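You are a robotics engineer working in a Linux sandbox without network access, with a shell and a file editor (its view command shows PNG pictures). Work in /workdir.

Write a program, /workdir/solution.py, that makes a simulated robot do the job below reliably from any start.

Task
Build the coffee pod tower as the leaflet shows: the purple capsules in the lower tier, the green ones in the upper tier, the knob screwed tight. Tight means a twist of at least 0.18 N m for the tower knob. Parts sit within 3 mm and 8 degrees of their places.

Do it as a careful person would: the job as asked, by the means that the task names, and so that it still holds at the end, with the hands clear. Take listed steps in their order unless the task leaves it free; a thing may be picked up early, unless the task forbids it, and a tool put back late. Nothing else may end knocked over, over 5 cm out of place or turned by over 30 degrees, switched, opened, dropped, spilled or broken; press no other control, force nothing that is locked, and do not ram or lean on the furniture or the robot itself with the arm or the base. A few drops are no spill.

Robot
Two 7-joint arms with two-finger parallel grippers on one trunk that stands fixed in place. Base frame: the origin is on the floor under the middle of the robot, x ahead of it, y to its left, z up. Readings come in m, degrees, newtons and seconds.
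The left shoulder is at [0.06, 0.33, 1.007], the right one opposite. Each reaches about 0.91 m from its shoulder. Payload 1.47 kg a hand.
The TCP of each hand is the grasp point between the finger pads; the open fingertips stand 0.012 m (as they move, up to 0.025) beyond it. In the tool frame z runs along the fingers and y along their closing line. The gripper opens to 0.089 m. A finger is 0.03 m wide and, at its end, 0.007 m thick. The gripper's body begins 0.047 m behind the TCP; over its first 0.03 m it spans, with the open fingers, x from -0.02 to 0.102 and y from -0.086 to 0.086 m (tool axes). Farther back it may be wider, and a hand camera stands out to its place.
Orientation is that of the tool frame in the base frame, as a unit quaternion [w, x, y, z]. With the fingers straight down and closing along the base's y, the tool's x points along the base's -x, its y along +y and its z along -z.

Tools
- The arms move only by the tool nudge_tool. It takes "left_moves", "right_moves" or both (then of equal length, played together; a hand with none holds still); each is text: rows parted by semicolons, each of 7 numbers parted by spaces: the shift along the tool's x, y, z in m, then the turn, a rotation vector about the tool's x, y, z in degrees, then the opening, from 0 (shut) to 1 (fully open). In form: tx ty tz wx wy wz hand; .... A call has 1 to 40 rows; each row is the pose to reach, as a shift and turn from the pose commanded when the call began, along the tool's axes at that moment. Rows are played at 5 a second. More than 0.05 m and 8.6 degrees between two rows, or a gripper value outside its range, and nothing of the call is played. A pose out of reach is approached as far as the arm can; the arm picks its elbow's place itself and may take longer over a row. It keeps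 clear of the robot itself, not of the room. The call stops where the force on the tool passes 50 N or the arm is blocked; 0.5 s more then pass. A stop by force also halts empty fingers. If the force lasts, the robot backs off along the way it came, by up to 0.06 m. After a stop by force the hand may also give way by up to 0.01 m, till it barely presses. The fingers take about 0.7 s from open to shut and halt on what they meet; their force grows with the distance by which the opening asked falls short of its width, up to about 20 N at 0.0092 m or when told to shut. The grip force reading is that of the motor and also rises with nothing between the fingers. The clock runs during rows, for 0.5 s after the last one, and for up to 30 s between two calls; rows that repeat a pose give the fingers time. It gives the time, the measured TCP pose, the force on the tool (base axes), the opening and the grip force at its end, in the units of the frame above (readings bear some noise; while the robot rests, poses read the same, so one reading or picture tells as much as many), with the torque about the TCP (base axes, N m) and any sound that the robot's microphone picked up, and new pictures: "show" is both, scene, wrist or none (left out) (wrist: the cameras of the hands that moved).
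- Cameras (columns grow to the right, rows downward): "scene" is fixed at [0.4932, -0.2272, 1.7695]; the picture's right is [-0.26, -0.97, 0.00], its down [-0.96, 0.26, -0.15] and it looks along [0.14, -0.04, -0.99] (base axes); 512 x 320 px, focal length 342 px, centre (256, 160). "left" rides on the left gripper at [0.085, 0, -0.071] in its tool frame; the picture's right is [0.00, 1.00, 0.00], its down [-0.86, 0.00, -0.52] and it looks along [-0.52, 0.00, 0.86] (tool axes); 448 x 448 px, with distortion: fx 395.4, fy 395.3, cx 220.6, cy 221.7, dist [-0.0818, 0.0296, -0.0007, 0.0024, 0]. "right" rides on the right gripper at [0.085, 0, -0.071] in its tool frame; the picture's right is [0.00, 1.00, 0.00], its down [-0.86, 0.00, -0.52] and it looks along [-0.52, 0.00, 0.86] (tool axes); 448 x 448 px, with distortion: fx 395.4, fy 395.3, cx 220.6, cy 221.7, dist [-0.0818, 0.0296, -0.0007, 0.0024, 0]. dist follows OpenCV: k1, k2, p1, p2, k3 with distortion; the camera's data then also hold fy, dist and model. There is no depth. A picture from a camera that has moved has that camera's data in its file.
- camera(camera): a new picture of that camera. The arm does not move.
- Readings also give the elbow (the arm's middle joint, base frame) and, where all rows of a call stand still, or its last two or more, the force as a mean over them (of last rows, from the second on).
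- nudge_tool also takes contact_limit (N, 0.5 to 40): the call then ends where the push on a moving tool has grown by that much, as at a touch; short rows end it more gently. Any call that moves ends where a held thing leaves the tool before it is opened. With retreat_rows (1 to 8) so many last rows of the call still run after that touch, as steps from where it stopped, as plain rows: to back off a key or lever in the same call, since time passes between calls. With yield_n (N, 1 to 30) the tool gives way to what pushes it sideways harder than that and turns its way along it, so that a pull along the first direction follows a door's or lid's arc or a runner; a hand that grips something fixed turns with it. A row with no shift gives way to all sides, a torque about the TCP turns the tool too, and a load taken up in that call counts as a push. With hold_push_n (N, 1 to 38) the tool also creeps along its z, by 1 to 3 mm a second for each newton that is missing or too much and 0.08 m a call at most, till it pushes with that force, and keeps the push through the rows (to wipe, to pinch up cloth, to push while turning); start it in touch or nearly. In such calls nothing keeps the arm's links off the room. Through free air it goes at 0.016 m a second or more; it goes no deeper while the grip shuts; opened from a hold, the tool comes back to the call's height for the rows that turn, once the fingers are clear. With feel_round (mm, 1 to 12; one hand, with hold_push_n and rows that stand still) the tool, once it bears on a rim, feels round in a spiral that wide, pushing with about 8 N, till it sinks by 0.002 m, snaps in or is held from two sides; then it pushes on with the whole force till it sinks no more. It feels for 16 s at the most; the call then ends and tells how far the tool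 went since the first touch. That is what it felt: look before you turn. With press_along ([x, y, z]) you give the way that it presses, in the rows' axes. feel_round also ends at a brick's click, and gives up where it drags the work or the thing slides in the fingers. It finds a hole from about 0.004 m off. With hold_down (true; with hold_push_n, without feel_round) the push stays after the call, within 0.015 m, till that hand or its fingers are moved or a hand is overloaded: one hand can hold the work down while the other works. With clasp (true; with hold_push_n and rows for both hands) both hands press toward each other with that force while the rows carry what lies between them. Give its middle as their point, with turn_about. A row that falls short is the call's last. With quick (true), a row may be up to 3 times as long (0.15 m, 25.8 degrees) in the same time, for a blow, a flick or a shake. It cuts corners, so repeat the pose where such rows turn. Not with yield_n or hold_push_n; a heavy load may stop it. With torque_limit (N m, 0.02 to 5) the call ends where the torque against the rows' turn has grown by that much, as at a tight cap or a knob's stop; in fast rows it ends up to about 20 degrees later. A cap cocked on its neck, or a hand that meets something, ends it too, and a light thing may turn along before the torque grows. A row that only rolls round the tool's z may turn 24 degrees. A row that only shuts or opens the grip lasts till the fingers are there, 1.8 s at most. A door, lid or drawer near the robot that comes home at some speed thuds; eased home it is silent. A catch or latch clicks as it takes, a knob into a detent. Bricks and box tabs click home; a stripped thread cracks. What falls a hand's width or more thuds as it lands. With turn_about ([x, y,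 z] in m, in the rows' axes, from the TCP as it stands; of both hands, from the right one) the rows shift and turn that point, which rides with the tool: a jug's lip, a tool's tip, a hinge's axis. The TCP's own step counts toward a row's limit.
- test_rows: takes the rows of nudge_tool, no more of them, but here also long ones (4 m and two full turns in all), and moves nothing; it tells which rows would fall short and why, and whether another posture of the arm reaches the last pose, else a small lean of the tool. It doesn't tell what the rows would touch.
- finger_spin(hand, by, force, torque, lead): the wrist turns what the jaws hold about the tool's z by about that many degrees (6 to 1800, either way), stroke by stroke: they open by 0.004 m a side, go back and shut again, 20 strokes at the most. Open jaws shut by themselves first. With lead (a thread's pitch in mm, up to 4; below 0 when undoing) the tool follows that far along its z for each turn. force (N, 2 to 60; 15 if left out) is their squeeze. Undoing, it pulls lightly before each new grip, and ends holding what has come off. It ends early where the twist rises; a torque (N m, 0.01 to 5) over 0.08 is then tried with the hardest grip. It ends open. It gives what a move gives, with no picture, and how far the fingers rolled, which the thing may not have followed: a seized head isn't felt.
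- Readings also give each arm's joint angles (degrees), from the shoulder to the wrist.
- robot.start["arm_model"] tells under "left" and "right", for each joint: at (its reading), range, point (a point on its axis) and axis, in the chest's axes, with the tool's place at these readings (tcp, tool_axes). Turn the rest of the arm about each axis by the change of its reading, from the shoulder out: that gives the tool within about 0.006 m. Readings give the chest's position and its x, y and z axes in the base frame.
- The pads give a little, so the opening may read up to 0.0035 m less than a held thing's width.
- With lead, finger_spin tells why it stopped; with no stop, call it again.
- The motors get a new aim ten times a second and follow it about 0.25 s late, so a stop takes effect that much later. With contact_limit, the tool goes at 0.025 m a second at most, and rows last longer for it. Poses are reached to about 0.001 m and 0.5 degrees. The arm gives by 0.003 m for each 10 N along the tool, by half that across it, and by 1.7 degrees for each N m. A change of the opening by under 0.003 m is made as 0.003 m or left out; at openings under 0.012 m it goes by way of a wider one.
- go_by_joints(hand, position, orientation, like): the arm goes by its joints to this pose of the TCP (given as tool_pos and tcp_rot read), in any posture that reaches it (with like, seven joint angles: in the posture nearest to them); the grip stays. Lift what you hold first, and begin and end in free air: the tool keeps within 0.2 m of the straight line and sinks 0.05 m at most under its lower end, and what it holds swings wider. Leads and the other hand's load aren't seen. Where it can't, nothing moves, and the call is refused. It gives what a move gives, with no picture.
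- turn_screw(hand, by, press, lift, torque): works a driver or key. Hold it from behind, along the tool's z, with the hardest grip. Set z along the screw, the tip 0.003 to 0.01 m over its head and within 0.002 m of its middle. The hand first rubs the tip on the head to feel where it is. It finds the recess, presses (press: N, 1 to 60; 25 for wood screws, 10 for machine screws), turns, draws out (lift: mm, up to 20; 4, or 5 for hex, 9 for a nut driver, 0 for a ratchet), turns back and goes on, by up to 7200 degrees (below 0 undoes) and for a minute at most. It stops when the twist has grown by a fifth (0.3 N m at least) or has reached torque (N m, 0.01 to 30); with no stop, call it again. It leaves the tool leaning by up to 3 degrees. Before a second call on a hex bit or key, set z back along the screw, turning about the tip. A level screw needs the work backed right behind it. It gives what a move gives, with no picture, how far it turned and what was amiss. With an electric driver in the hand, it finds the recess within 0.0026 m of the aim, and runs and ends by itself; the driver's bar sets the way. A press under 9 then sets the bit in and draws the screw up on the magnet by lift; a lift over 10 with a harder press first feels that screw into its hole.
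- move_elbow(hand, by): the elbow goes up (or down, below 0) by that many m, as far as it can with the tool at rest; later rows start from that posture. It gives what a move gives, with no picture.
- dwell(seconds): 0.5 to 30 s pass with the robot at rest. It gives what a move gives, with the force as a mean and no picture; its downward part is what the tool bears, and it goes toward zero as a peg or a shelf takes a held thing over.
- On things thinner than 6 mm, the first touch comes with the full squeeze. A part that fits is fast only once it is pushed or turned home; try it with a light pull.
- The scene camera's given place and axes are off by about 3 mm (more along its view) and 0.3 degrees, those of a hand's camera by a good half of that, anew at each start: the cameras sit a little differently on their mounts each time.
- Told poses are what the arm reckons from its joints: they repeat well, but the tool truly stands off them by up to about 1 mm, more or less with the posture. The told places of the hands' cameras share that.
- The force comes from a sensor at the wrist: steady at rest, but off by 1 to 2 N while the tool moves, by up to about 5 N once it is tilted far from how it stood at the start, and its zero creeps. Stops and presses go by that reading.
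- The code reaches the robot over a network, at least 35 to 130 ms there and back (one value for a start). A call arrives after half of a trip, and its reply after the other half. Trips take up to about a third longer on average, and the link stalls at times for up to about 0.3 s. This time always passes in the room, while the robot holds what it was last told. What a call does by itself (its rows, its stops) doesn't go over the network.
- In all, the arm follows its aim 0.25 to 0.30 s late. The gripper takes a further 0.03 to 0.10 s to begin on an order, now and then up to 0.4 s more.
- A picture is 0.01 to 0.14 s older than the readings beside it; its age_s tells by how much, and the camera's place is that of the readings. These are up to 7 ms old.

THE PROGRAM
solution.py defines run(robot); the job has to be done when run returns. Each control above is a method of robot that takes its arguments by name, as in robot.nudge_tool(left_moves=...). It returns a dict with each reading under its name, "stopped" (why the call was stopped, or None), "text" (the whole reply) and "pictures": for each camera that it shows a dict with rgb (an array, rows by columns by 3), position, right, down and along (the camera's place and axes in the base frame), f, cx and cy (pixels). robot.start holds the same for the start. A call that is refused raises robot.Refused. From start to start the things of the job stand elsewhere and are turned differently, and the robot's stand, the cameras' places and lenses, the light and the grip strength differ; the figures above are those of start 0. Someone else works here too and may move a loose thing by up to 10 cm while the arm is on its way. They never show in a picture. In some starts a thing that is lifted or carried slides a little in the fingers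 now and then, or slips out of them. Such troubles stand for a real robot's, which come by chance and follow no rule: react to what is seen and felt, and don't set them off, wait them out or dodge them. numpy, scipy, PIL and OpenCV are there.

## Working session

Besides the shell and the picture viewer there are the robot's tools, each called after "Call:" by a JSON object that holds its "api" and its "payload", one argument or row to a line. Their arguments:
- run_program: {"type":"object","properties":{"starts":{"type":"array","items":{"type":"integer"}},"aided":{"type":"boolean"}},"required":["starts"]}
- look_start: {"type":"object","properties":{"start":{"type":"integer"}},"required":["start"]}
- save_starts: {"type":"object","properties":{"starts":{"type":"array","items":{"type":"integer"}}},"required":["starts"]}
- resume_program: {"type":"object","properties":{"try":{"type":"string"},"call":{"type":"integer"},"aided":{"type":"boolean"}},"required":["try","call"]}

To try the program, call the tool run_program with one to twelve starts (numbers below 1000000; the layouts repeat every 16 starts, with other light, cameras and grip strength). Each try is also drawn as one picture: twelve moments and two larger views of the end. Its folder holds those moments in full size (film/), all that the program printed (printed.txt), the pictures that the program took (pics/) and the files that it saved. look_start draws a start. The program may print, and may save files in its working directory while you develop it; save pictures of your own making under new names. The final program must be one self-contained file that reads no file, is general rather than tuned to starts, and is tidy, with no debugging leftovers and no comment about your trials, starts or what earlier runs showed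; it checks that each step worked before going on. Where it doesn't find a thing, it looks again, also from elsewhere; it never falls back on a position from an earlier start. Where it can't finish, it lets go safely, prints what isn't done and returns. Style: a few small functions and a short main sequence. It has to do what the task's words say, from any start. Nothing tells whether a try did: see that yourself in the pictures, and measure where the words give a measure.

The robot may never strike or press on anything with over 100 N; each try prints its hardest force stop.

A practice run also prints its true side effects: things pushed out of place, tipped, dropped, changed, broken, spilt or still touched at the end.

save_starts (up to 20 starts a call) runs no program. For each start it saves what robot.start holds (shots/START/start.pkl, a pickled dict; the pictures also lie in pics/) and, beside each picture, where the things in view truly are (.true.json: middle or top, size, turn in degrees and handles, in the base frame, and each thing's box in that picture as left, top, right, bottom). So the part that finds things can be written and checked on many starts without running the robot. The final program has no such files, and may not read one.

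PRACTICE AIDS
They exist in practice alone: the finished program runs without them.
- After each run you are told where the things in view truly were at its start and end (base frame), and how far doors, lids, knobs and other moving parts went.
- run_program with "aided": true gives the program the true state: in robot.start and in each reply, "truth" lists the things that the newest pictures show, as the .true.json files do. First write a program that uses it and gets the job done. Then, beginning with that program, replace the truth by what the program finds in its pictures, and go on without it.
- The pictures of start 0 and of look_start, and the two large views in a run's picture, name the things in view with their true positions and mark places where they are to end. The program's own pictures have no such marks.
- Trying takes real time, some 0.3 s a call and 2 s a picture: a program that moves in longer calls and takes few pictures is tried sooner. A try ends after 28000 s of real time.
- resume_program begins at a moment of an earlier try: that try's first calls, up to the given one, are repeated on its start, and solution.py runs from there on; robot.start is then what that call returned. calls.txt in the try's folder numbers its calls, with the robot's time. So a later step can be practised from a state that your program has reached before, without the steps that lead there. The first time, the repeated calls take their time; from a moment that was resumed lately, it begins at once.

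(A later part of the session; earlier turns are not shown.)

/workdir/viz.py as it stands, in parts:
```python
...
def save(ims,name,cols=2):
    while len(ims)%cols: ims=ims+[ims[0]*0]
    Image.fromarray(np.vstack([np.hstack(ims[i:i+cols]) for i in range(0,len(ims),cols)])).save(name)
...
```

Call:
{"api": "run_program", "payload": {
  "starts": [604,605,606,607,608,609,610,611,612,613,614,615]
}}

```text
start 604: the program ran to its end; ended at 772 s after 412 calls; force stops 0; side effects: none; picture: runs/046_start604/film.png
truly, at the start (base frame, m): pod tower base middle [0.566, -0.246, 0.799], turned -88.0 degrees; pod tier middle [0.704, -0.071, 0.755], turned -11.0 degrees; purple coffee capsule middle [0.532, -0.017, 0.762], turned 4.0 degrees; purple coffee capsule middle [0.45, -0.146, 0.762], turned 59.0 degrees; purple coffee capsule middle [0.347, -0.255, 0.762], turned -84.0 degrees; purple coffee capsule middle [0.543, -0.365, 0.762], turned 71.0 degrees; pod tier middle [0.696, -0.384, 0.755], turned -89.0 degrees; green coffee capsule middle [0.451, -0.371, 0.762], turned -26.0 degrees; green coffee capsule middle [0.744, -0.203, 0.762], turned 132.0 degrees; green coffee capsule middle [0.527, -0.468, 0.762], turned 178.0 degrees; green coffee capsule middle [0.4, 0.064, 0.762], turned 19.0 degrees; spacer sleeve middle [0.372, -0.127, 0.756], turned 135.0 degrees; tower knob middle [0.398, -0.447, 0.755], turned 35.0 degrees; label middle [0.561, 0.115, 0.815], turned -90.0 degrees; label feeder middle [0.596, 0.115, 0.777], turned -90.0 degrees
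truly, at the end (base frame, m): pod tower base middle [0.565, -0.246, 0.798], turned -88.0 degrees; pod tier middle [0.565, -0.246, 0.831], turned 3.0 degrees; purple coffee capsule middle [0.603, -0.283, 0.779], turned 35.0 degrees; purple coffee capsule middle [0.526, -0.211, 0.779], turned 53.0 degrees; purple coffee capsule middle [0.529, -0.285, 0.779], turned -168.0 degrees; pod tier middle [0.565, -0.247, 0.769], turned -88.0 degrees; green coffee capsule middle [0.526, -0.212, 0.841], turned -34.0 degrees; green coffee capsule middle [0.53, -0.285, 0.841], turned 171.0 degrees; green coffee capsule middle [0.603, -0.281, 0.841], turned 108.0 degrees; green coffee capsule middle [0.599, -0.208, 0.841], turned 11.0 degrees; spacer sleeve middle [0.565, -0.247, 0.8], turned -178.0 degrees; tower knob middle [0.565, -0.246, 0.867], turned -164.0 degrees; mailer front wall middle [0.402, 0.445, 0.741], turned to 0.0 degrees (shut 90.0, open 0.0); mailer right front ear middle [0.403, 0.315, 0.741], turned to -0.0 degrees (shut 90.0, open 0.0); mailer middle [0.503, 0.445, 0.741], turned -90.0 degrees; mailer right outer wall middle [0.503, 0.307, 0.741], turned to 0.0 degrees (shut 90.0, open 0.0)
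truly, parts that move: mailer right outer wall turns from 90 (shut) to 0 (open) degrees: 0 at the start, 0 to 0 on the way, 0 at the end; mailer right inner wall turns from 90 (shut) to 0 (open) degrees: 0 at the start, 0 to 0 on the way, 0 at the end; mailer back wall turns from 90 (shut) to 0 (open) degrees: -0 at the start, -0 to -0 on the way, -0 at the end; mailer right front ear turns from 90 (shut) to 0 (open) degrees: -0 at the start, -0 to -0 on the way, -0 at the end; mailer right wall top turns from 90 (shut) to 0 (open) degrees: 0 at the start, 0 to 0 on the way, 0 at the end; mailer front wall turns from 90 (shut) to 0 (open) degrees: 0 at the start, 0 to 0 on the way, 0 at the end
Held up: the knob is no longer where it was.
The tower is built and its knob is tight.

start 605: the program ran to its end; ended at 922 s after 489 calls; force stops 0; side effects: none; picture: runs/046_start605/film.png
truly, at the start (base frame, m): pod tower base middle [0.608, -0.148, 0.799], turned -94.0 degrees; pod tier middle [0.649, 0.007, 0.755], turned -1.0 degrees; purple coffee capsule middle [0.39, -0.147, 0.762], turned 67.0 degrees; purple coffee capsule middle [0.494, -0.165, 0.762], turned 69.0 degrees; purple coffee capsule middle [0.478, -0.086, 0.762], turned -5.0 degrees; purple coffee capsule middle [0.368, -0.384, 0.762], turned -146.0 degrees; pod tier middle [0.682, -0.349, 0.755], turned 48.0 degrees; green coffee capsule middle [0.479, -0.291, 0.762], turned -92.0 degrees; green coffee capsule middle [0.465, 0.076, 0.762], turned 99.0 degrees; green coffee capsule middle [0.518, -0.41, 0.762], turned -106.0 degrees; green coffee capsule middle [0.721, -0.142, 0.762], turned 84.0 degrees; spacer sleeve middle [0.547, 0.035, 0.756], turned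 -33.0 degrees; tower knob middle [0.474, -0.006, 0.755], turned -93.0 degrees; label middle [0.56, 0.165, 0.815], turned -90.0 degrees; label feeder middle [0.596, 0.165, 0.777], turned -90.0 degrees; mailer right inner wall middle [0.503, 0.282, 0.741], turned to 0.0 degrees (shut 90.0, open 0.0)
truly, at the end (base frame, m): pod tower base middle [0.604, -0.152, 0.798], turned -99.0 degrees; pod tier middle [0.605, -0.152, 0.769], turned -9.0 degrees; purple coffee capsule middle [0.564, -0.184, 0.779], turned 58.0 degrees; purple coffee capsule middle [0.647, -0.121, 0.779], turned 50.0 degrees; purple coffee capsule middle [0.575, -0.11, 0.779], turned -99.0 degrees; purple coffee capsule middle [0.637, -0.194, 0.779], turned 128.0 degrees; pod tier middle [0.604, -0.152, 0.831], turned -8.0 degrees; green coffee capsule middle [0.573, -0.11, 0.841], turned -108.0 degrees; green coffee capsule middle [0.563, -0.183, 0.841], turned 142.0 degrees; green coffee capsule middle [0.637, -0.193, 0.841], turned -90.0 degrees; green coffee capsule middle [0.646, -0.12, 0.841], turned 86.0 degrees; spacer sleeve middle [0.604, -0.153, 0.8], turned -9.0 degrees; tower knob middle [0.604, -0.152, 0.867], turned -132.0 degrees; mailer right outer wall middle [0.503, 0.357, 0.741], turned to 0.0 degrees (shut 90.0, open 0.0); mailer middle [0.503, 0.495, 0.741], turned -90.0 degrees; mailer right wall top middle [0.503, 0.319, 0.741], turned to 0.0 degrees (shut 90.0, open 0.0)
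truly, parts that move: mailer right inner wall turns from 90 (shut) to 0 (open) degrees: 0 at the start, 0 to 0 on the way, 0 at the end; mailer right outer wall turns from 90 (shut) to 0 (open) degrees: 0 at the start, 0 to 0 on the way, 0 at the end; mailer right wall top turns from 90 (shut) to 0 (open) degrees: 0 at the start, 0 to 0 on the way, 0 at the end; mailer right front ear turns from 90 (shut) to 0 (open) degrees: -0 at the start, -0 to -0 on the way, -0 at the end; mailer front wall turns from 90 (shut) to 0 (open) degrees: 0 at the start, 0 to 0 on the way, 0 at the end
Held up: the purple capsule is no longer where it was.
Held up: the spacer does not go into its place.
Held up: stopped in row 6 (right hand): the held thing left the tool; the commanded pose is now the measured one.
The tower is built and its knob is tight.

start 606: the program ran to its end; ended at 783 s after 393 calls; force stops 0; side effects: none; picture: runs/046_start606/film.png
truly, at the start (base frame, m): pod tower base middle [0.653, -0.269, 0.799], turned 141.0 degrees; pod tier middle [0.665, -0.1, 0.755], turned -82.0 degrees; purple coffee capsule middle [0.437, 0.033, 0.762], turned -173.0 degrees; purple coffee capsule middle [0.461, -0.368, 0.762], turned -25.0 degrees; purple coffee capsule middle [0.527, -0.276, 0.762], turned -6.0 degrees; purple coffee capsule middle [0.442, -0.284, 0.762], turned -85.0 degrees; pod tier middle [0.636, -0.478, 0.755], turned -89.0 degrees; green coffee capsule middle [0.385, -0.461, 0.762], turned -168.0 degrees; green coffee capsule middle [0.501, -0.086, 0.762], turned -148.0 degrees; green coffee capsule middle [0.477, -0.492, 0.762], turned 3.0 degrees; green coffee capsule middle [0.465, -0.194, 0.762], turned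 -168.0 degrees; spacer sleeve middle [0.365, -0.287, 0.756], turned 113.0 degrees; tower knob middle [0.39, -0.075, 0.755], turned 24.0 degrees; label middle [0.56, 0.065, 0.815], turned -90.0 degrees; label feeder middle [0.596, 0.065, 0.777], turned -90.0 degrees
truly, at the end (base frame, m): pod tower base middle [0.651, -0.267, 0.798], turned 143.0 degrees; pod tier middle [0.651, -0.266, 0.769], turned -127.0 degrees; purple coffee capsule middle [0.659, -0.319, 0.779], turned -127.0 degrees; purple coffee capsule middle [0.6, -0.274, 0.779], turned -30.0 degrees; purple coffee capsule middle [0.702, -0.258, 0.779], turned -9.0 degrees; purple coffee capsule middle [0.643, -0.214, 0.779], turned -57.0 degrees; pod tier middle [0.651, -0.267, 0.831], turned -127.0 degrees; green coffee capsule middle [0.657, -0.318, 0.841], turned -172.0 degrees; green coffee capsule middle [0.643, -0.215, 0.841], turned -84.0 degrees; green coffee capsule middle [0.599, -0.272, 0.841], turned -21.0 degrees; green coffee capsule middle [0.703, -0.26, 0.841], turned -180.0 degrees; spacer sleeve middle [0.651, -0.267, 0.8], turned 143.0 degrees; tower knob middle [0.651, -0.267, 0.867], turned -144.0 degrees; mailer front wall middle [0.402, 0.395, 0.741], turned to 0.0 degrees (shut 90.0, open 0.0); mailer left front ear middle [0.403, 0.525, 0.741], turned to -0.0 degrees (shut 90.0, open 0.0); mailer middle [0.503, 0.395, 0.741], turned -90.0 degrees
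truly, parts that move: mailer right outer wall turns from 90 (shut) to 0 (open) degrees: 0 at the start, 0 to 0 on the way, 0 at the end; mailer left outer wall turns from 90 (shut) to 0 (open) degrees: 0 at the start, 0 to 0 on the way, 0 at the end; mailer front wall turns from 90 (shut) to 0 (open) degrees: 0 at the start, 0 to 0 on the way, 0 at the end; mailer right inner wall turns from 90 (shut) to 0 (open) degrees: 0 at the start, 0 to 0 on the way, 0 at the end; mailer left front ear turns from 90 (shut) to 0 (open) degrees: -0 at the start, -0 to -0 on the way, -0 at the end
Held up: the hand met something on its way to the purple capsule.
The tower is built and its knob is tight.

start 607: the program ran to its end; ended at 628 s after 330 calls; force stops 0; side effects: none; picture: runs/046_start607/film.png
truly, at the start (base frame, m): pod tower base middle [0.686, -0.176, 0.799], turned 76.0 degrees; pod tier middle [0.682, 0.022, 0.755], turned -87.0 degrees; purple coffee capsule middle [0.487, -0.006, 0.762], turned -90.0 degrees; purple coffee capsule middle [0.397, -0.245, 0.762], turned -112.0 degrees; purple coffee capsule middle [0.411, -0.168, 0.762], turned -178.0 degrees; purple coffee capsule middle [0.449, -0.091, 0.762], turned -12.0 degrees; pod tier middle [0.741, -0.33, 0.755], turned 8.0 degrees; green coffee capsule middle [0.43, -0.387, 0.762], turned -69.0 degrees; green coffee capsule middle [0.473, 0.062, 0.762], turned 92.0 degrees; green coffee capsule middle [0.608, -0.354, 0.762], turned 122.0 degrees; green coffee capsule middle [0.54, -0.216, 0.762], turned -80.0 degrees; spacer sleeve middle [0.573, -0.059, 0.756], turned 154.0 degrees; tower knob middle [0.523, -0.145, 0.755], turned -105.0 degrees; label middle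 [0.61, 0.165, 0.815], turned -90.0 degrees; label feeder middle [0.646, 0.165, 0.777], turned -90.0 degrees
truly, at the end (base frame, m): pod tower base middle [0.686, -0.176, 0.798], turned 74.0 degrees; pod tier middle [0.686, -0.176, 0.831], turned -106.0 degrees; purple coffee capsule middle [0.64, -0.201, 0.779], turned -127.0 degrees; purple coffee capsule middle [0.731, -0.151, 0.779], turned -180.0 degrees; purple coffee capsule middle [0.71, -0.222, 0.779], turned -119.0 degrees; purple coffee capsule middle [0.659, -0.13, 0.779], turned 0.0 degrees; pod tier middle [0.685, -0.176, 0.769], turned 73.0 degrees; green coffee capsule middle [0.711, -0.222, 0.841], turned -14.0 degrees; green coffee capsule middle [0.64, -0.2, 0.841], turned 107.0 degrees; green coffee capsule middle [0.66, -0.13, 0.841], turned 62.0 degrees; green coffee capsule middle [0.731, -0.151, 0.841], turned -95.0 degrees; spacer sleeve middle [0.686, -0.176, 0.8], turned 164.0 degrees; tower knob middle [0.686, -0.176, 0.867], turned -124.0 degrees; mailer right inner wall middle [0.553, 0.282, 0.741], turned to 0.0 degrees (shut 90.0, open 0.0); label middle [0.61, 0.165, 0.815], turned -90.0 degrees
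truly, parts that move: mailer right inner wall turns from 90 (shut) to 0 (open) degrees: 0 at the start, 0 to 0 on the way, 0 at the end; mailer right outer wall turns from 90 (shut) to 0 (open) degrees: 0 at the start, 0 to 0 on the way, 0 at the end; mailer right wall top turns from 90 (shut) to 0 (open) degrees: 0 at the start, 0 to 0 on the way, 0 at the end; mailer right front ear turns from 90 (shut) to 0 (open) degrees: -0 at the start, -0 to -0 on the way, -0 at the end
The tower is built and its knob is tight.

start 608: the program ran to its end; ended at 810 s after 414 calls; force stops 0; side effects: none; picture: runs/046_start608/film.png
truly, at the start (base frame, m): pod tower base middle [0.72, -0.282, 0.799], turned -94.0 degrees; pod tier middle [0.796, -0.11, 0.755], turned 0.0 degrees; purple coffee capsule middle [0.491, -0.078, 0.762], turned 42.0 degrees; purple coffee capsule middle [0.623, -0.044, 0.762], turned -92.0 degrees; purple coffee capsule middle [0.535, -0.287, 0.762], turned -79.0 degrees; purple coffee capsule middle [0.512, -0.507, 0.762], turned 110.0 degrees; pod tier middle [0.79, -0.462, 0.755], turned -99.0 degrees; green coffee capsule middle [0.482, -0.431, 0.762], turned -173.0 degrees; green coffee capsule middle [0.459, -0.185, 0.762], turned -18.0 degrees; green coffee capsule middle [0.64, -0.46, 0.762], turned 140.0 degrees; green coffee capsule middle [0.593, -0.13, 0.762], turned 164.0 degrees; spacer sleeve middle [0.607, -0.211, 0.756], turned -52.0 degrees; tower knob middle [0.6, -0.358, 0.755], turned 150.0 degrees; label middle [0.661, 0.065, 0.815], turned -90.0 degrees
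truly, at the end (base frame, m): pod tower base middle [0.717, -0.285, 0.798], turned -120.0 degrees; pod tier middle [0.717, -0.285, 0.769], turned -33.0 degrees; purple coffee capsule middle [0.727, -0.336, 0.779], turned 51.0 degrees; purple coffee capsule middle [0.768, -0.275, 0.779], turned -157.0 degrees; purple coffee capsule middle [0.707, -0.233, 0.779], turned -113.0 degrees; purple coffee capsule middle [0.667, -0.295, 0.779], turned -103.0 degrees; pod tier middle [0.717, -0.285, 0.831], turned -119.0 degrees; green coffee capsule middle [0.767, -0.269, 0.841], turned 129.0 degrees; green coffee capsule middle [0.732, -0.334, 0.841], turned 10.0 degrees; green coffee capsule middle [0.703, -0.234, 0.841], turned 114.0 degrees; green coffee capsule middle [0.669, -0.299, 0.841], turned 132.0 degrees; spacer sleeve middle [0.718, -0.285, 0.8], turned -123.0 degrees; tower knob middle [0.717, -0.285, 0.867], turned -116.0 degrees; mailer right front ear middle [0.503, 0.265, 0.741], turned to -0.0 degrees (shut 90.0, open 0.0); mailer middle [0.603, 0.395, 0.741], turned -90.0 degrees; mailer right outer wall middle [0.603, 0.257, 0.741], turned to 0.0 degrees (shut 90.0, open 0.0)
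truly, parts that move: mailer right front ear turns from 90 (shut) to 0 (open) degrees: -0 at the start, -0 to -0 on the way, -0 at the end; mailer right outer wall turns from 90 (shut) to 0 (open) degrees: 0 at the start, 0 to 0 on the way, 0 at the end; mailer front wall turns from 90 (shut) to 0 (open) degrees: 0 at the start, 0 to 0 on the way, 0 at the end; mailer right inner wall turns from 90 (shut) to 0 (open) degrees: 0 at the start, 0 to 0 on the way, 0 at the end
Held up: the purple capsule is no longer where it was.
The tower is built and its knob is tight.

start 609: the program ran to its end; ended at 658 s after 341 calls; force stops 0; side effects: none; picture: runs/046_start609/film.png
truly, at the start (base frame, m): pod tower base middle [0.65, -0.24, 0.799], turned 175.0 degrees; pod tier middle [0.674, -0.06, 0.755], turned -58.0 degrees; purple coffee capsule middle [0.468, -0.229, 0.762], turned 16.0 degrees; purple coffee capsule middle [0.526, -0.34, 0.762], turned -60.0 degrees; purple coffee capsule middle [0.444, -0.025, 0.762], turned -89.0 degrees; purple coffee capsule middle [0.399, -0.468, 0.762], turned 34.0 degrees; pod tier middle [0.692, -0.457, 0.755], turned 88.0 degrees; green coffee capsule middle [0.363, -0.376, 0.762], turned 44.0 degrees; green coffee capsule middle [0.426, 0.072, 0.762], turned 8.0 degrees; green coffee capsule middle [0.5, -0.435, 0.762], turned 22.0 degrees; green coffee capsule middle [0.376, -0.283, 0.762], turned 89.0 degrees; spacer sleeve middle [0.408, -0.202, 0.756], turned 77.0 degrees; tower knob middle [0.444, -0.336, 0.755], turned 152.0 degrees; label middle [0.56, 0.115, 0.815], turned -90.0 degrees; label feeder middle [0.596, 0.115, 0.777], turned -90.0 degrees
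truly, at the end (base frame, m): pod tower base middle [0.647, -0.239, 0.798], turned 175.0 degrees; pod tier middle [0.647, -0.239, 0.769], turned -94.0 degrees; purple coffee capsule middle [0.614, -0.198, 0.779], turned -12.0 degrees; purple coffee capsule middle [0.687, -0.204, 0.779], turned -55.0 degrees; purple coffee capsule middle [0.608, -0.272, 0.779], turned -22.0 degrees; purple coffee capsule middle [0.682, -0.277, 0.779], turned 73.0 degrees; pod tier middle [0.648, -0.239, 0.831], turned 87.0 degrees; green coffee capsule middle [0.61, -0.273, 0.841], turned -40.0 degrees; green coffee capsule middle [0.683, -0.277, 0.841], turned -11.0 degrees; green coffee capsule middle [0.686, -0.204, 0.841], turned -135.0 degrees; green coffee capsule middle [0.613, -0.2, 0.841], turned 177.0 degrees; spacer sleeve middle [0.647, -0.239, 0.8], turned 86.0 degrees; tower knob middle [0.647, -0.239, 0.867], turned -128.0 degrees; mailer right inner wall middle [0.503, 0.232, 0.741], turned to 0.0 degrees (shut 90.0, open 0.0); label middle [0.56, 0.115, 0.815], turned -90.0 degrees
truly, parts that move: mailer right inner wall turns from 90 (shut) to 0 (open) degrees: 0 at the start, 0 to 0 on the way, 0 at the end; mailer right lid wing turns from 90 (shut) to 0 (open) degrees: 0 at the start, 0 to 0 on the way, 0 at the end; mailer right outer wall turns from 90 (shut) to 0 (open) degrees: 0 at the start, 0 to 0 on the way, 0 at the end; mailer front wall turns from 90 (shut) to 0 (open) degrees: 0 at the start, 0 to 0 on the way, 0 at the end; mailer right front ear turns from 90 (shut) to 0 (open) degrees: -0 at the start, -0 to -0 on the way, -0 at the end
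The tower is built and its knob is tight.

start 610: the program ran to its end; ended at 772 s after 420 calls; force stops 0; side effects: none; picture: runs/046_start610/film.png
truly, at the start (base frame, m): pod tower base middle [0.553, -0.211, 0.799], turned 92.0 degrees; pod tier middle [0.535, -0.053, 0.755], turned 76.0 degrees; purple coffee capsule middle [0.392, -0.01, 0.762], turned -68.0 degrees; purple coffee capsule middle [0.426, -0.312, 0.762], turned -33.0 degrees; purple coffee capsule middle [0.329, 0.084, 0.762], turned -149.0 degrees; purple coffee capsule middle [0.369, -0.42, 0.762], turned -105.0 degrees; pod tier middle [0.617, -0.4, 0.755], turned -156.0 degrees; green coffee capsule middle [0.439, -0.222, 0.762], turned 47.0 degrees; green coffee capsule middle [0.391, -0.094, 0.762], turned -110.0 degrees; green coffee capsule middle [0.663, -0.207, 0.762], turned -46.0 degrees; green coffee capsule middle [0.331, -0.201, 0.762], turned -59.0 degrees; spacer sleeve middle [0.647, -0.12, 0.756], turned -96.0 degrees; tower knob middle [0.47, -0.446, 0.755], turned 6.0 degrees; label middle [0.511, 0.115, 0.815], turned -90.0 degrees; label feeder middle [0.546, 0.115, 0.777], turned -90.0 degrees; mailer right inner wall middle [0.453, 0.232, 0.741], turned to 0.0 degrees (shut 90.0, open 0.0)
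truly, at the end (base frame, m): pod tower base middle [0.552, -0.211, 0.798], turned 92.0 degrees; pod tier middle [0.552, -0.211, 0.769], turned 93.0 degrees; purple coffee capsule middle [0.518, -0.25, 0.779], turned -74.0 degrees; green coffee capsule middle [0.518, -0.25, 0.841], turned 129.0 degrees; green coffee capsule middle [0.592, -0.245, 0.841], turned -129.0 degrees; green coffee capsule middle [0.514, -0.176, 0.841], turned -63.0 degrees; spacer sleeve middle [0.552, -0.211, 0.8], turned -87.0 degrees; mailer right inner wall middle [0.453, 0.232, 0.741], turned to 0.0 degrees (shut 90.0, open 0.0); label middle [0.511, 0.115, 0.815], turned -90.0 degrees; mailer right lid wing middle [0.655, 0.327, 0.741], turned to 0.0 degrees (shut 90.0, open 0.0)
truly, parts that move: mailer right inner wall turns from 90 (shut) to 0 (open) degrees: 0 at the start, 0 to 0 on the way, 0 at the end; mailer right lid wing turns from 90 (shut) to 0 (open) degrees: 0 at the start, 0 to 0 on the way, 0 at the end; mailer right outer wall turns from 90 (shut) to 0 (open) degrees: 0 at the start, 0 to 0 on the way, 0 at the end; mailer right front ear turns from 90 (shut) to 0 (open) degrees: -0 at the start, -0 to -0 on the way, -0 at the end; mailer back wall turns from 90 (shut) to 0 (open) degrees: -0 at the start, -0 to -0 on the way, -0 at the end; mailer front wall turns from 90 (shut) to 0 (open) degrees: 0 at the start, 0 to 0 on the way, 0 at the end
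Held up: stopped in row 5 (right hand): the held thing left the tool; the commanded pose is now the measured one.
The tower is built and its knob is tight.

start 611: the program ran to its end; ended at 731 s after 371 calls; force stops 0; side effects: none; picture: runs/046_start611/film.png
truly, at the start (base frame, m): pod tower base middle [0.705, -0.192, 0.799], turned -87.0 degrees; pod tier middle [0.712, -0.027, 0.755], turned -95.0 degrees; purple coffee capsule middle [0.514, 0.077, 0.762], turned -22.0 degrees; purple coffee capsule middle [0.439, -0.123, 0.762], turned -26.0 degrees; purple coffee capsule middle [0.566, -0.094, 0.762], turned 64.0 degrees; purple coffee capsule middle [0.4, -0.316, 0.762], turned -40.0 degrees; pod tier middle [0.69, -0.373, 0.755], turned -91.0 degrees; green coffee capsule middle [0.432, -0.43, 0.762], turned 40.0 degrees; green coffee capsule middle [0.416, 0.055, 0.762], turned -56.0 degrees; green coffee capsule middle [0.544, -0.181, 0.762], turned -154.0 degrees; green coffee capsule middle [0.44, -0.031, 0.762], turned -64.0 degrees; spacer sleeve middle [0.537, -0.421, 0.756], turned 73.0 degrees; tower knob middle [0.486, -0.344, 0.755], turned 37.0 degrees
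truly, at the end (base frame, m): pod tower base middle [0.703, -0.193, 0.798], turned -88.0 degrees; pod tier middle [0.702, -0.193, 0.769], turned -87.0 degrees; purple coffee capsule middle [0.741, -0.228, 0.779], turned 38.0 degrees; purple coffee capsule middle [0.664, -0.158, 0.779], turned -34.0 degrees; purple coffee capsule middle [0.738, -0.154, 0.779], turned 60.0 degrees; purple coffee capsule middle [0.668, -0.231, 0.779], turned -120.0 degrees; pod tier middle [0.703, -0.193, 0.831], turned -87.0 degrees; green coffee capsule middle [0.668, -0.231, 0.841], turned 35.0 degrees; green coffee capsule middle [0.742, -0.227, 0.841], turned -8.0 degrees; green coffee capsule middle [0.738, -0.155, 0.841], turned -169.0 degrees; green coffee capsule middle [0.664, -0.157, 0.841], turned -69.0 degrees; tower knob middle [0.703, -0.193, 0.867], turned -144.0 degrees; mailer right front ear middle [0.453, 0.365, 0.741], turned to -0.0 degrees (shut 90.0, open 0.0); mailer front wall middle [0.452, 0.495, 0.741], turned to 0.0 degrees (shut 90.0, open 0.0); mailer right outer wall middle [0.553, 0.357, 0.741], turned to 0.0 degrees (shut 90.0, open 0.0); mailer middle [0.553, 0.495, 0.741], turned -90.0 degrees
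truly, parts that move: mailer right front ear turns from 90 (shut) to 0 (open) degrees: -0 at the start, -0 to -0 on the way, -0 at the end; mailer right outer wall turns from 90 (shut) to 0 (open) degrees: 0 at the start, 0 to 0 on the way, 0 at the end; mailer right wall top turns from 90 (shut) to 0 (open) degrees: 0 at the start, 0 to 0 on the way, 0 at the end; mailer front wall turns from 90 (shut) to 0 (open) degrees: 0 at the start, 0 to 0 on the way, 0 at the end; mailer right inner wall turns from 90 (shut) to 0 (open) degrees: 0 at the start, 0 to 0 on the way, 0 at the end
The tower is built and its knob is tight.

start 612: the program ran to its end; ended at 699 s after 357 calls; force stops 0; side effects: none; picture: runs/046_start612/film.png
truly, at the start (base frame, m): pod tower base middle [0.693, -0.181, 0.799], turned 11.0 degrees; pod tier middle [0.609, 0.006, 0.755], turned 6.0 degrees; purple coffee capsule middle [0.481, 0.105, 0.762], turned -90.0 degrees; purple coffee capsule middle [0.481, -0.297, 0.762], turned 75.0 degrees; purple coffee capsule middle [0.454, -0.191, 0.762], turned 56.0 degrees; purple coffee capsule middle [0.514, -0.41, 0.762], turned 14.0 degrees; pod tier middle [0.662, -0.364, 0.755], turned -114.0 degrees; green coffee capsule middle [0.345, -0.239, 0.762], turned -102.0 degrees; green coffee capsule middle [0.372, 0.062, 0.762], turned 120.0 degrees; green coffee capsule middle [0.358, -0.128, 0.762], turned -122.0 degrees; green coffee capsule middle [0.37, -0.385, 0.762], turned 70.0 degrees; spacer sleeve middle [0.453, -0.388, 0.756], turned -90.0 degrees; tower knob middle [0.423, -0.043, 0.755], turned -39.0 degrees; label middle [0.561, 0.165, 0.815], turned -90.0 degrees; label feeder middle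 [0.596, 0.165, 0.777], turned -90.0 degrees; mailer right inner wall middle [0.503, 0.282, 0.741], turned to 0.0 degrees (shut 90.0, open 0.0)
truly, at the end (base frame, m): pod tower base middle [0.692, -0.182, 0.798], turned 9.0 degrees; pod tier middle [0.692, -0.182, 0.831], turned 9.0 degrees; purple coffee capsule middle [0.721, -0.139, 0.779], turned -72.0 degrees; purple coffee capsule middle [0.649, -0.152, 0.779], turned 56.0 degrees; pod tier middle [0.691, -0.182, 0.769], turned -80.0 degrees; green coffee capsule middle [0.649, -0.151, 0.841], turned 8.0 degrees; green coffee capsule middle [0.734, -0.211, 0.841], turned 168.0 degrees; green coffee capsule middle [0.722, -0.138, 0.841], turned 147.0 degrees; green coffee capsule middle [0.661, -0.223, 0.841], turned 113.0 degrees; spacer sleeve middle [0.692, -0.182, 0.8], turned -81.0 degrees; tower knob middle [0.692, -0.182, 0.867], turned 41.0 degrees; mailer right inner wall middle [0.503, 0.282, 0.741], turned to 0.0 degrees (shut 90.0, open 0.0); label middle [0.561, 0.165, 0.815], turned -90.0 degrees; label feeder middle [0.596, 0.165, 0.777], turned -90.0 degrees
truly, parts that move: mailer right inner wall turns from 90 (shut) to 0 (open) degrees: 0 at the start, 0 to 0 on the way, 0 at the end; mailer right front ear turns from 90 (shut) to 0 (open) degrees: -0 at the start, -0 to -0 on the way, -0 at the end; mailer right outer wall turns from 90 (shut) to 0 (open) degrees: 0 at the start, 0 to 0 on the way, 0 at the end
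The tower is built and its knob is tight.

start 613: the program ran to its end; ended at 681 s after 378 calls; force stops 0; side effects: none; picture: runs/046_start613/film.png
truly, at the start (base frame, m): pod tower base middle [0.542, -0.203, 0.799], turned -103.0 degrees; pod tier middle [0.593, -0.007, 0.755], turned -117.0 degrees; purple coffee capsule middle [0.351, 0.033, 0.762], turned -90.0 degrees; purple coffee capsule middle [0.4, -0.38, 0.762], turned 99.0 degrees; purple coffee capsule middle [0.35, -0.093, 0.762], turned 87.0 degrees; purple coffee capsule middle [0.321, -0.405, 0.762], turned 96.0 degrees; pod tier middle [0.601, -0.379, 0.755], turned 104.0 degrees; green coffee capsule middle [0.433, -0.056, 0.762], turned 18.0 degrees; green coffee capsule middle [0.368, 0.133, 0.762], turned 73.0 degrees; green coffee capsule middle [0.374, -0.257, 0.762], turned 90.0 degrees; green coffee capsule middle [0.379, -0.178, 0.762], turned 117.0 degrees; spacer sleeve middle [0.319, -0.244, 0.756], turned -113.0 degrees; tower knob middle [0.654, -0.197, 0.755], turned 144.0 degrees; label middle [0.51, 0.165, 0.815], turned -90.0 degrees; label feeder middle [0.546, 0.165, 0.777], turned -90.0 degrees
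truly, at the end (base frame, m): pod tower base middle [0.542, -0.203, 0.798], turned -104.0 degrees; pod tier middle [0.542, -0.203, 0.831], turned 166.0 degrees; purple coffee capsule middle [0.568, -0.25, 0.779], turned -87.0 degrees; purple coffee capsule middle [0.516, -0.157, 0.779], turned -150.0 degrees; purple coffee capsule middle [0.587, -0.178, 0.779], turned 77.0 degrees; purple coffee capsule middle [0.496, -0.229, 0.779], turned -67.0 degrees; pod tier middle [0.542, -0.203, 0.769], turned 75.0 degrees; green coffee capsule middle [0.498, -0.229, 0.841], turned 13.0 degrees; green coffee capsule middle [0.57, -0.247, 0.841], turned 68.0 degrees; green coffee capsule middle [0.516, -0.158, 0.841], turned 88.0 degrees; green coffee capsule middle [0.588, -0.176, 0.841], turned 112.0 degrees; spacer sleeve middle [0.541, -0.203, 0.8], turned -105.0 degrees; tower knob middle [0.542, -0.203, 0.867], turned -156.0 degrees; mailer right inner wall middle [0.453, 0.282, 0.741], turned to 0.0 degrees (shut 90.0, open 0.0); label middle [0.51, 0.165, 0.815], turned -90.0 degrees; label feeder middle [0.546, 0.165, 0.777], turned -90.0 degrees
truly, parts that move: mailer right outer wall turns from 90 (shut) to 0 (open) degrees: 0 at the start, 0 to 0 on the way, 0 at the end; mailer right wall top turns from 90 (shut) to 0 (open) degrees: 0 at the start, 0 to 0 on the way, 0 at the end; mailer right inner wall turns from 90 (shut) to 0 (open) degrees: 0 at the start, 0 to 0 on the way, 0 at the end; mailer right back ear turns from 90 (shut) to 0 (open) degrees: 0 at the start, 0 to 0 on the way, 0 at the end; mailer right front ear turns from 90 (shut) to 0 (open) degrees: -0 at the start, -0 to -0 on the way, -0 at the end
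The tower is built and its knob is tight.

start 614: the program ran to its end; ended at 770 s after 398 calls; force stops 0; side effects: none; picture: runs/046_start614/film.png
truly, at the start (base frame, m): pod tower base middle [0.721, -0.188, 0.799], turned -92.0 degrees; pod tier middle [0.792, -0.03, 0.755], turned -94.0 degrees; purple coffee capsule middle [0.561, -0.067, 0.762], turned 180.0 degrees; purple coffee capsule middle [0.493, -0.255, 0.762], turned -164.0 degrees; purple coffee capsule middle [0.569, 0.071, 0.762], turned 6.0 degrees; purple coffee capsule middle [0.506, -0.342, 0.762], turned -116.0 degrees; pod tier middle [0.777, -0.341, 0.755], turned -73.0 degrees; green coffee capsule middle [0.595, -0.412, 0.762], turned 76.0 degrees; green coffee capsule middle [0.826, -0.145, 0.762], turned 169.0 degrees; green coffee capsule middle [0.59, -0.282, 0.762], turned -65.0 degrees; green coffee capsule middle [0.634, -0.054, 0.762], turned 89.0 degrees; spacer sleeve middle [0.792, 0.117, 0.756], turned -44.0 degrees; tower knob middle [0.481, -0.097, 0.755], turned 63.0 degrees; label middle [0.66, 0.165, 0.815], turned -90.0 degrees; label feeder middle [0.696, 0.165, 0.777], turned -90.0 degrees
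truly, at the end (base frame, m): pod tower base middle [0.719, -0.186, 0.798], turned -99.0 degrees; pod tier middle [0.719, -0.185, 0.831], turned -99.0 degrees; purple coffee capsule middle [0.688, -0.144, 0.779], turned -162.0 degrees; purple coffee capsule middle [0.679, -0.217, 0.779], turned -123.0 degrees; pod tier middle [0.719, -0.185, 0.769], turned -97.0 degrees; green coffee capsule middle [0.75, -0.227, 0.841], turned 95.0 degrees; green coffee capsule middle [0.677, -0.216, 0.841], turned -39.0 degrees; green coffee capsule middle [0.688, -0.143, 0.841], turned 79.0 degrees; spacer sleeve middle [0.719, -0.186, 0.8], turned -7.0 degrees; tower knob middle [0.719, -0.186, 0.867], turned -160.0 degrees
truly, parts that move: mailer right inner wall turns from 90 (shut) to 0 (open) degrees: 0 at the start, 0 to 0 on the way, 0 at the end; mailer right outer wall turns from 90 (shut) to 0 (open) degrees: 0 at the start, 0 to 0 on the way, 0 at the end; mailer right wall top turns from 90 (shut) to 0 (open) degrees: 0 at the start, 0 to 0 on the way, 0 at the end; mailer right front ear turns from 90 (shut) to 0 (open) degrees: -0 at the start, -0 to -0 on the way, -0 at the end; mailer front wall turns from 90 (shut) to 0 (open) degrees: 0 at the start, 0 to 0 on the way, 0 at the end; mailer right lid wing turns from 90 (shut) to 0 (open) degrees: 0 at the start, 0 to 0 on the way, 0 at the end
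The tower is built and its knob is tight.

start 615: the program ran to its end; ended at 652 s after 355 calls; force stops 0; side effects: none; picture: runs/046_start615/film.png
truly, at the start (base frame, m): pod tower base middle [0.628, -0.295, 0.799], turned 86.0 degrees; pod tier middle [0.616, -0.09, 0.755], turned -85.0 degrees; purple coffee capsule middle [0.392, -0.164, 0.762], turned 114.0 degrees; purple coffee capsule middle [0.368, -0.259, 0.762], turned 7.0 degrees; purple coffee capsule middle [0.345, -0.498, 0.762], turned -90.0 degrees; purple coffee capsule middle [0.385, -0.41, 0.762], turned -121.0 degrees; pod tier middle [0.634, -0.437, 0.755], turned -86.0 degrees; green coffee capsule middle [0.463, -0.288, 0.762], turned -175.0 degrees; green coffee capsule middle [0.49, -0.134, 0.762], turned 15.0 degrees; green coffee capsule middle [0.485, -0.534, 0.762], turned 52.0 degrees; green coffee capsule middle [0.376, -0.007, 0.762], turned 90.0 degrees; spacer sleeve middle [0.529, -0.299, 0.756], turned -96.0 degrees; tower knob middle [0.631, -0.539, 0.755], turned -23.0 degrees; label middle [0.511, 0.065, 0.815], turned -90.0 degrees; label feeder middle [0.546, 0.065, 0.777], turned -90.0 degrees; mailer right inner wall middle [0.453, 0.182, 0.741], turned to 0.0 degrees (shut 90.0, open 0.0)
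truly, at the end (base frame, m): pod tower base middle [0.628, -0.294, 0.798], turned 85.0 degrees; pod tier middle [0.628, -0.294, 0.831], turned -95.0 degrees; purple coffee capsule middle [0.586, -0.326, 0.779], turned -171.0 degrees; purple coffee capsule middle [0.668, -0.26, 0.779], turned 55.0 degrees; purple coffee capsule middle [0.594, -0.252, 0.779], turned 20.0 degrees; pod tier middle [0.628, -0.293, 0.769], turned -96.0 degrees; green coffee capsule middle [0.668, -0.261, 0.841], turned 178.0 degrees; green coffee capsule middle [0.594, -0.254, 0.841], turned 77.0 degrees; green coffee capsule middle [0.661, -0.334, 0.841], turned 89.0 degrees; spacer sleeve middle [0.628, -0.294, 0.8], turned -95.0 degrees; tower knob middle [0.628, -0.294, 0.867], turned -168.0 degrees; mailer middle [0.453, 0.395, 0.741], turned -90.0 degrees; mailer back wall middle [0.554, 0.395, 0.741], turned to -0.0 degrees (shut 90.0, open 0.0); mailer right outer wall middle [0.453, 0.257, 0.741], turned to 0.0 degrees (shut 90.0, open 0.0); mailer right wall top middle [0.453, 0.219, 0.741], turned to 0.0 degrees (shut 90.0, open 0.0); mailer right back ear middle [0.553, 0.265, 0.741], turned to 0.0 degrees (shut 90.0, open 0.0)
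truly, parts that move: mailer right inner wall turns from 90 (shut) to 0 (open) degrees: 0 at the start, 0 to 0 on the way, 0 at the end; mailer back wall turns from 90 (shut) to 0 (open) degrees: -0 at the start, -0 to -0 on the way, -0 at the end; mailer right outer wall turns from 90 (shut) to 0 (open) degrees: 0 at the start, 0 to 0 on the way, 0 at the end; mailer front wall turns from 90 (shut) to 0 (open) degrees: 0 at the start, 0 to 0 on the way, 0 at the end; mailer right wall top turns from 90 (shut) to 0 (open) degrees: 0 at the start, 0 to 0 on the way, 0 at the end; mailer right back ear turns from 90 (shut) to 0 (open) degrees: 0 at the start, 0 to 0 on the way, 0 at the end
The tower is built and its knob is tight.
```

```bash
cd /workdir && cmp solution.py final_046.py && echo same && ls runs/046_start610 && ls runs/046_start610/pics | tail -12 && ls runs/046_start610/film | tail -20 && cat runs/046_start610/printed.txt
```

```text
same
calls.txt
film
film.png
pics
printed.txt
solution.py
371_right.json
371_right.png
388_right.json
388_right.png
449_right.json
449_right.png
451_right.json
451_right.png
454_right.json
454_right.png
457_right.json
457_right.png
00_0s.png
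01_23s.png
02_46s.png
03_112s.png
04_145s.png
05_182s.png
06_227s.png
07_283s.png
08_374s.png
09_522s.png
10_651s.png
11_772s.png
Held up: stopped in row 5 (right hand): the held thing left the tool; the commanded pose is now the measured one.
The tower is built and its knob is tight.
```

```bash
cd /workdir && cat mn.py; ls runs | tail -20
```

```text
# sheet of a run's pictures by their file numbers
import sys,glob,numpy as np,cv2
from PIL import Image
from dev import sheet
ims=[]
for a in sys.argv[2:]:
    run,n=a.split(':') if ':' in a else (sys.argv[1],a)
    f=glob.glob(f'runs/{run}/pics/{int(n):03d}_*.png')[0]
    im=np.array(Image.open(f).convert('RGB')).copy(); cv2.putText(im,n,(5,20),0,0.7,(255,255,0),2); ims.append(im)
sheet(ims,sys.argv[1][-3:]+'.png',min(4,len(ims)) if len(ims)!=6 else 3)
042_start507
042_start508
042_start509
042_start510
042_start511
043_start506
044_start506
045_start502
046_start604
046_start605
046_start606
046_start607
046_start608
046_start609
046_start610
046_start611
046_start612
046_start613
046_start614
046_start615
```

View /workdir/runs/046_start610/film.png

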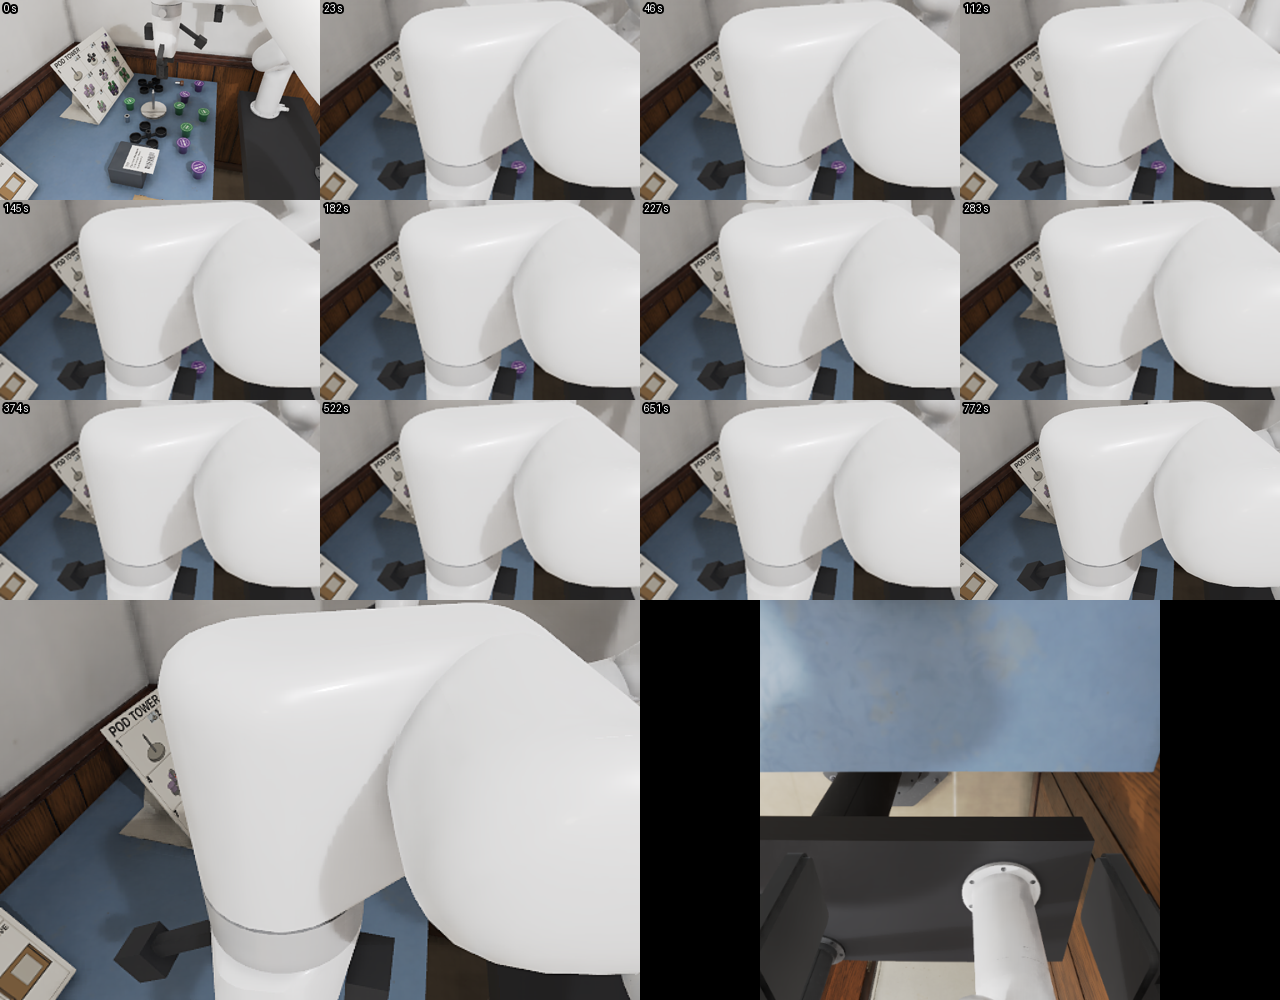

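```bash
cd /workdir && python3 mn.py 046_start610 449 451 454 457 && ls v/610.png && tail -30 runs/046_start610/calls.txt | cut -c1-220
```

```text
v/610.png
391 728.9 s nudge_tool
392 731.9 s nudge_tool
393 732.7 s nudge_tool
394 733.9 s move_elbow
395 735.0 s nudge_tool
396 738.4 s nudge_tool
397 739.5 s move_elbow
398 742.1 s nudge_tool
399 743.3 s move_elbow
400 745.3 s nudge_tool
401 746.4 s move_elbow
402 747.4 s nudge_tool
403 747.5 s camera
404 750.1 s nudge_tool
405 750.2 s camera
406 751.2 s move_elbow
407 753.9 s nudge_tool
408 753.9 s camera
409 755.1 s move_elbow
410 757.7 s nudge_tool
411 757.8 s camera
412 761.5 s move_elbow
413 762.3 s nudge_tool
414 764.9 s nudge_tool
415 766.0 s move_elbow
416 767.8 s nudge_tool
417 769.0 s move_elbow
418 770.0 s nudge_tool
419 770.8 s nudge_tool
420 771.8 s nudge_tool
```

View /workdir/v/610.png

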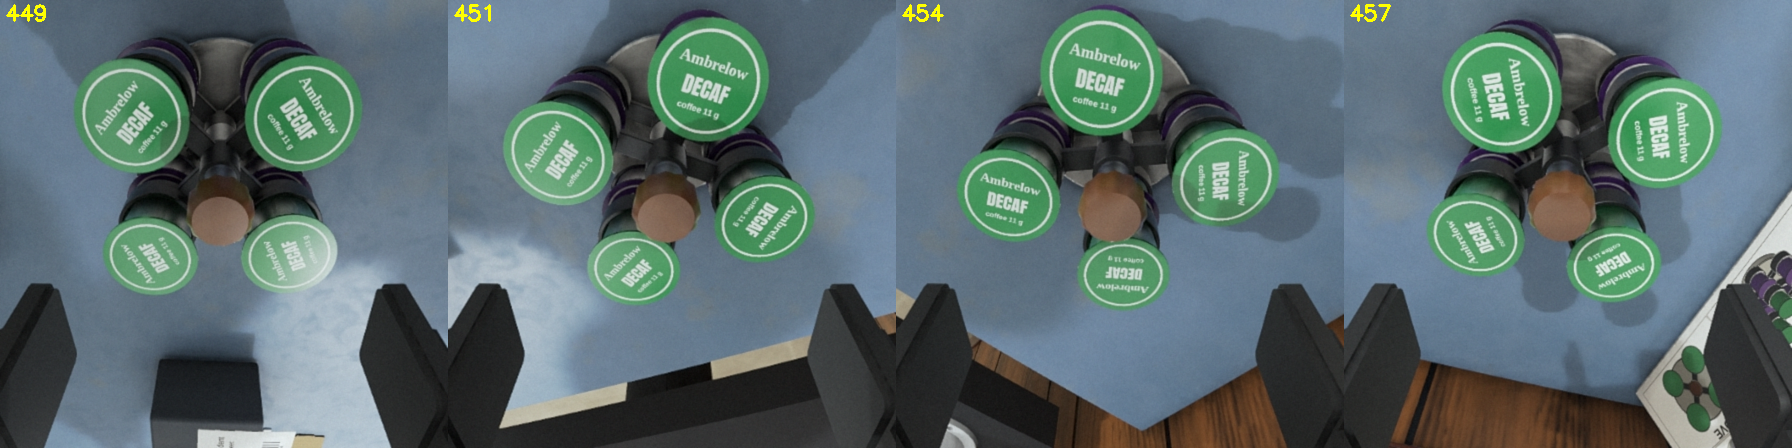

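```bash
cd /workdir && python3 - <<'E'
import glob,numpy as np,cv2
from PIL import Image
ims=[]
for s in range(604,616):
    fs=sorted(glob.glob(f'runs/046_start{s}/pics/*.png'),key=lambda f:int(f.split('/')[-1].split('_')[0]))
    im=np.array(Image.open(fs[-1]).convert('RGB')).copy()
    im=cv2.resize(im,(448,448))
    cv2.putText(im,str(s),(5,24),0,0.8,(255,255,0),2); ims.append(im)
rows=[np.hstack(ims[i:i+4]) for i in range(0,12,4)]
Image.fromarray(np.vstack(rows)).save('v/last12.png')
E
for s in $(seq 604 615); do echo "== $s"; cat runs/046_start$s/printed.txt; echo; done
```

```text
== 604
Held up: the knob is no longer where it was.
The tower is built and its knob is tight.

== 605
Held up: the purple capsule is no longer where it was.
Held up: the spacer does not go into its place.
Held up: stopped in row 6 (right hand): the held thing left the tool; the commanded pose is now the measured one.
The tower is built and its knob is tight.

== 606
Held up: the hand met something on its way to the purple capsule.
The tower is built and its knob is tight.

== 607
The tower is built and its knob is tight.

== 608
Held up: the purple capsule is no longer where it was.
The tower is built and its knob is tight.

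== 609
The tower is built and its knob is tight.

== 610
Held up: stopped in row 5 (right hand): the held thing left the tool; the commanded pose is now the measured one.
The tower is built and its knob is tight.

== 611
The tower is built and its knob is tight.

== 612
The tower is built and its knob is tight.

== 613
The tower is built and its knob is tight.

== 614
The tower is built and its knob is tight.

== 615
The tower is built and its knob is tight.
```

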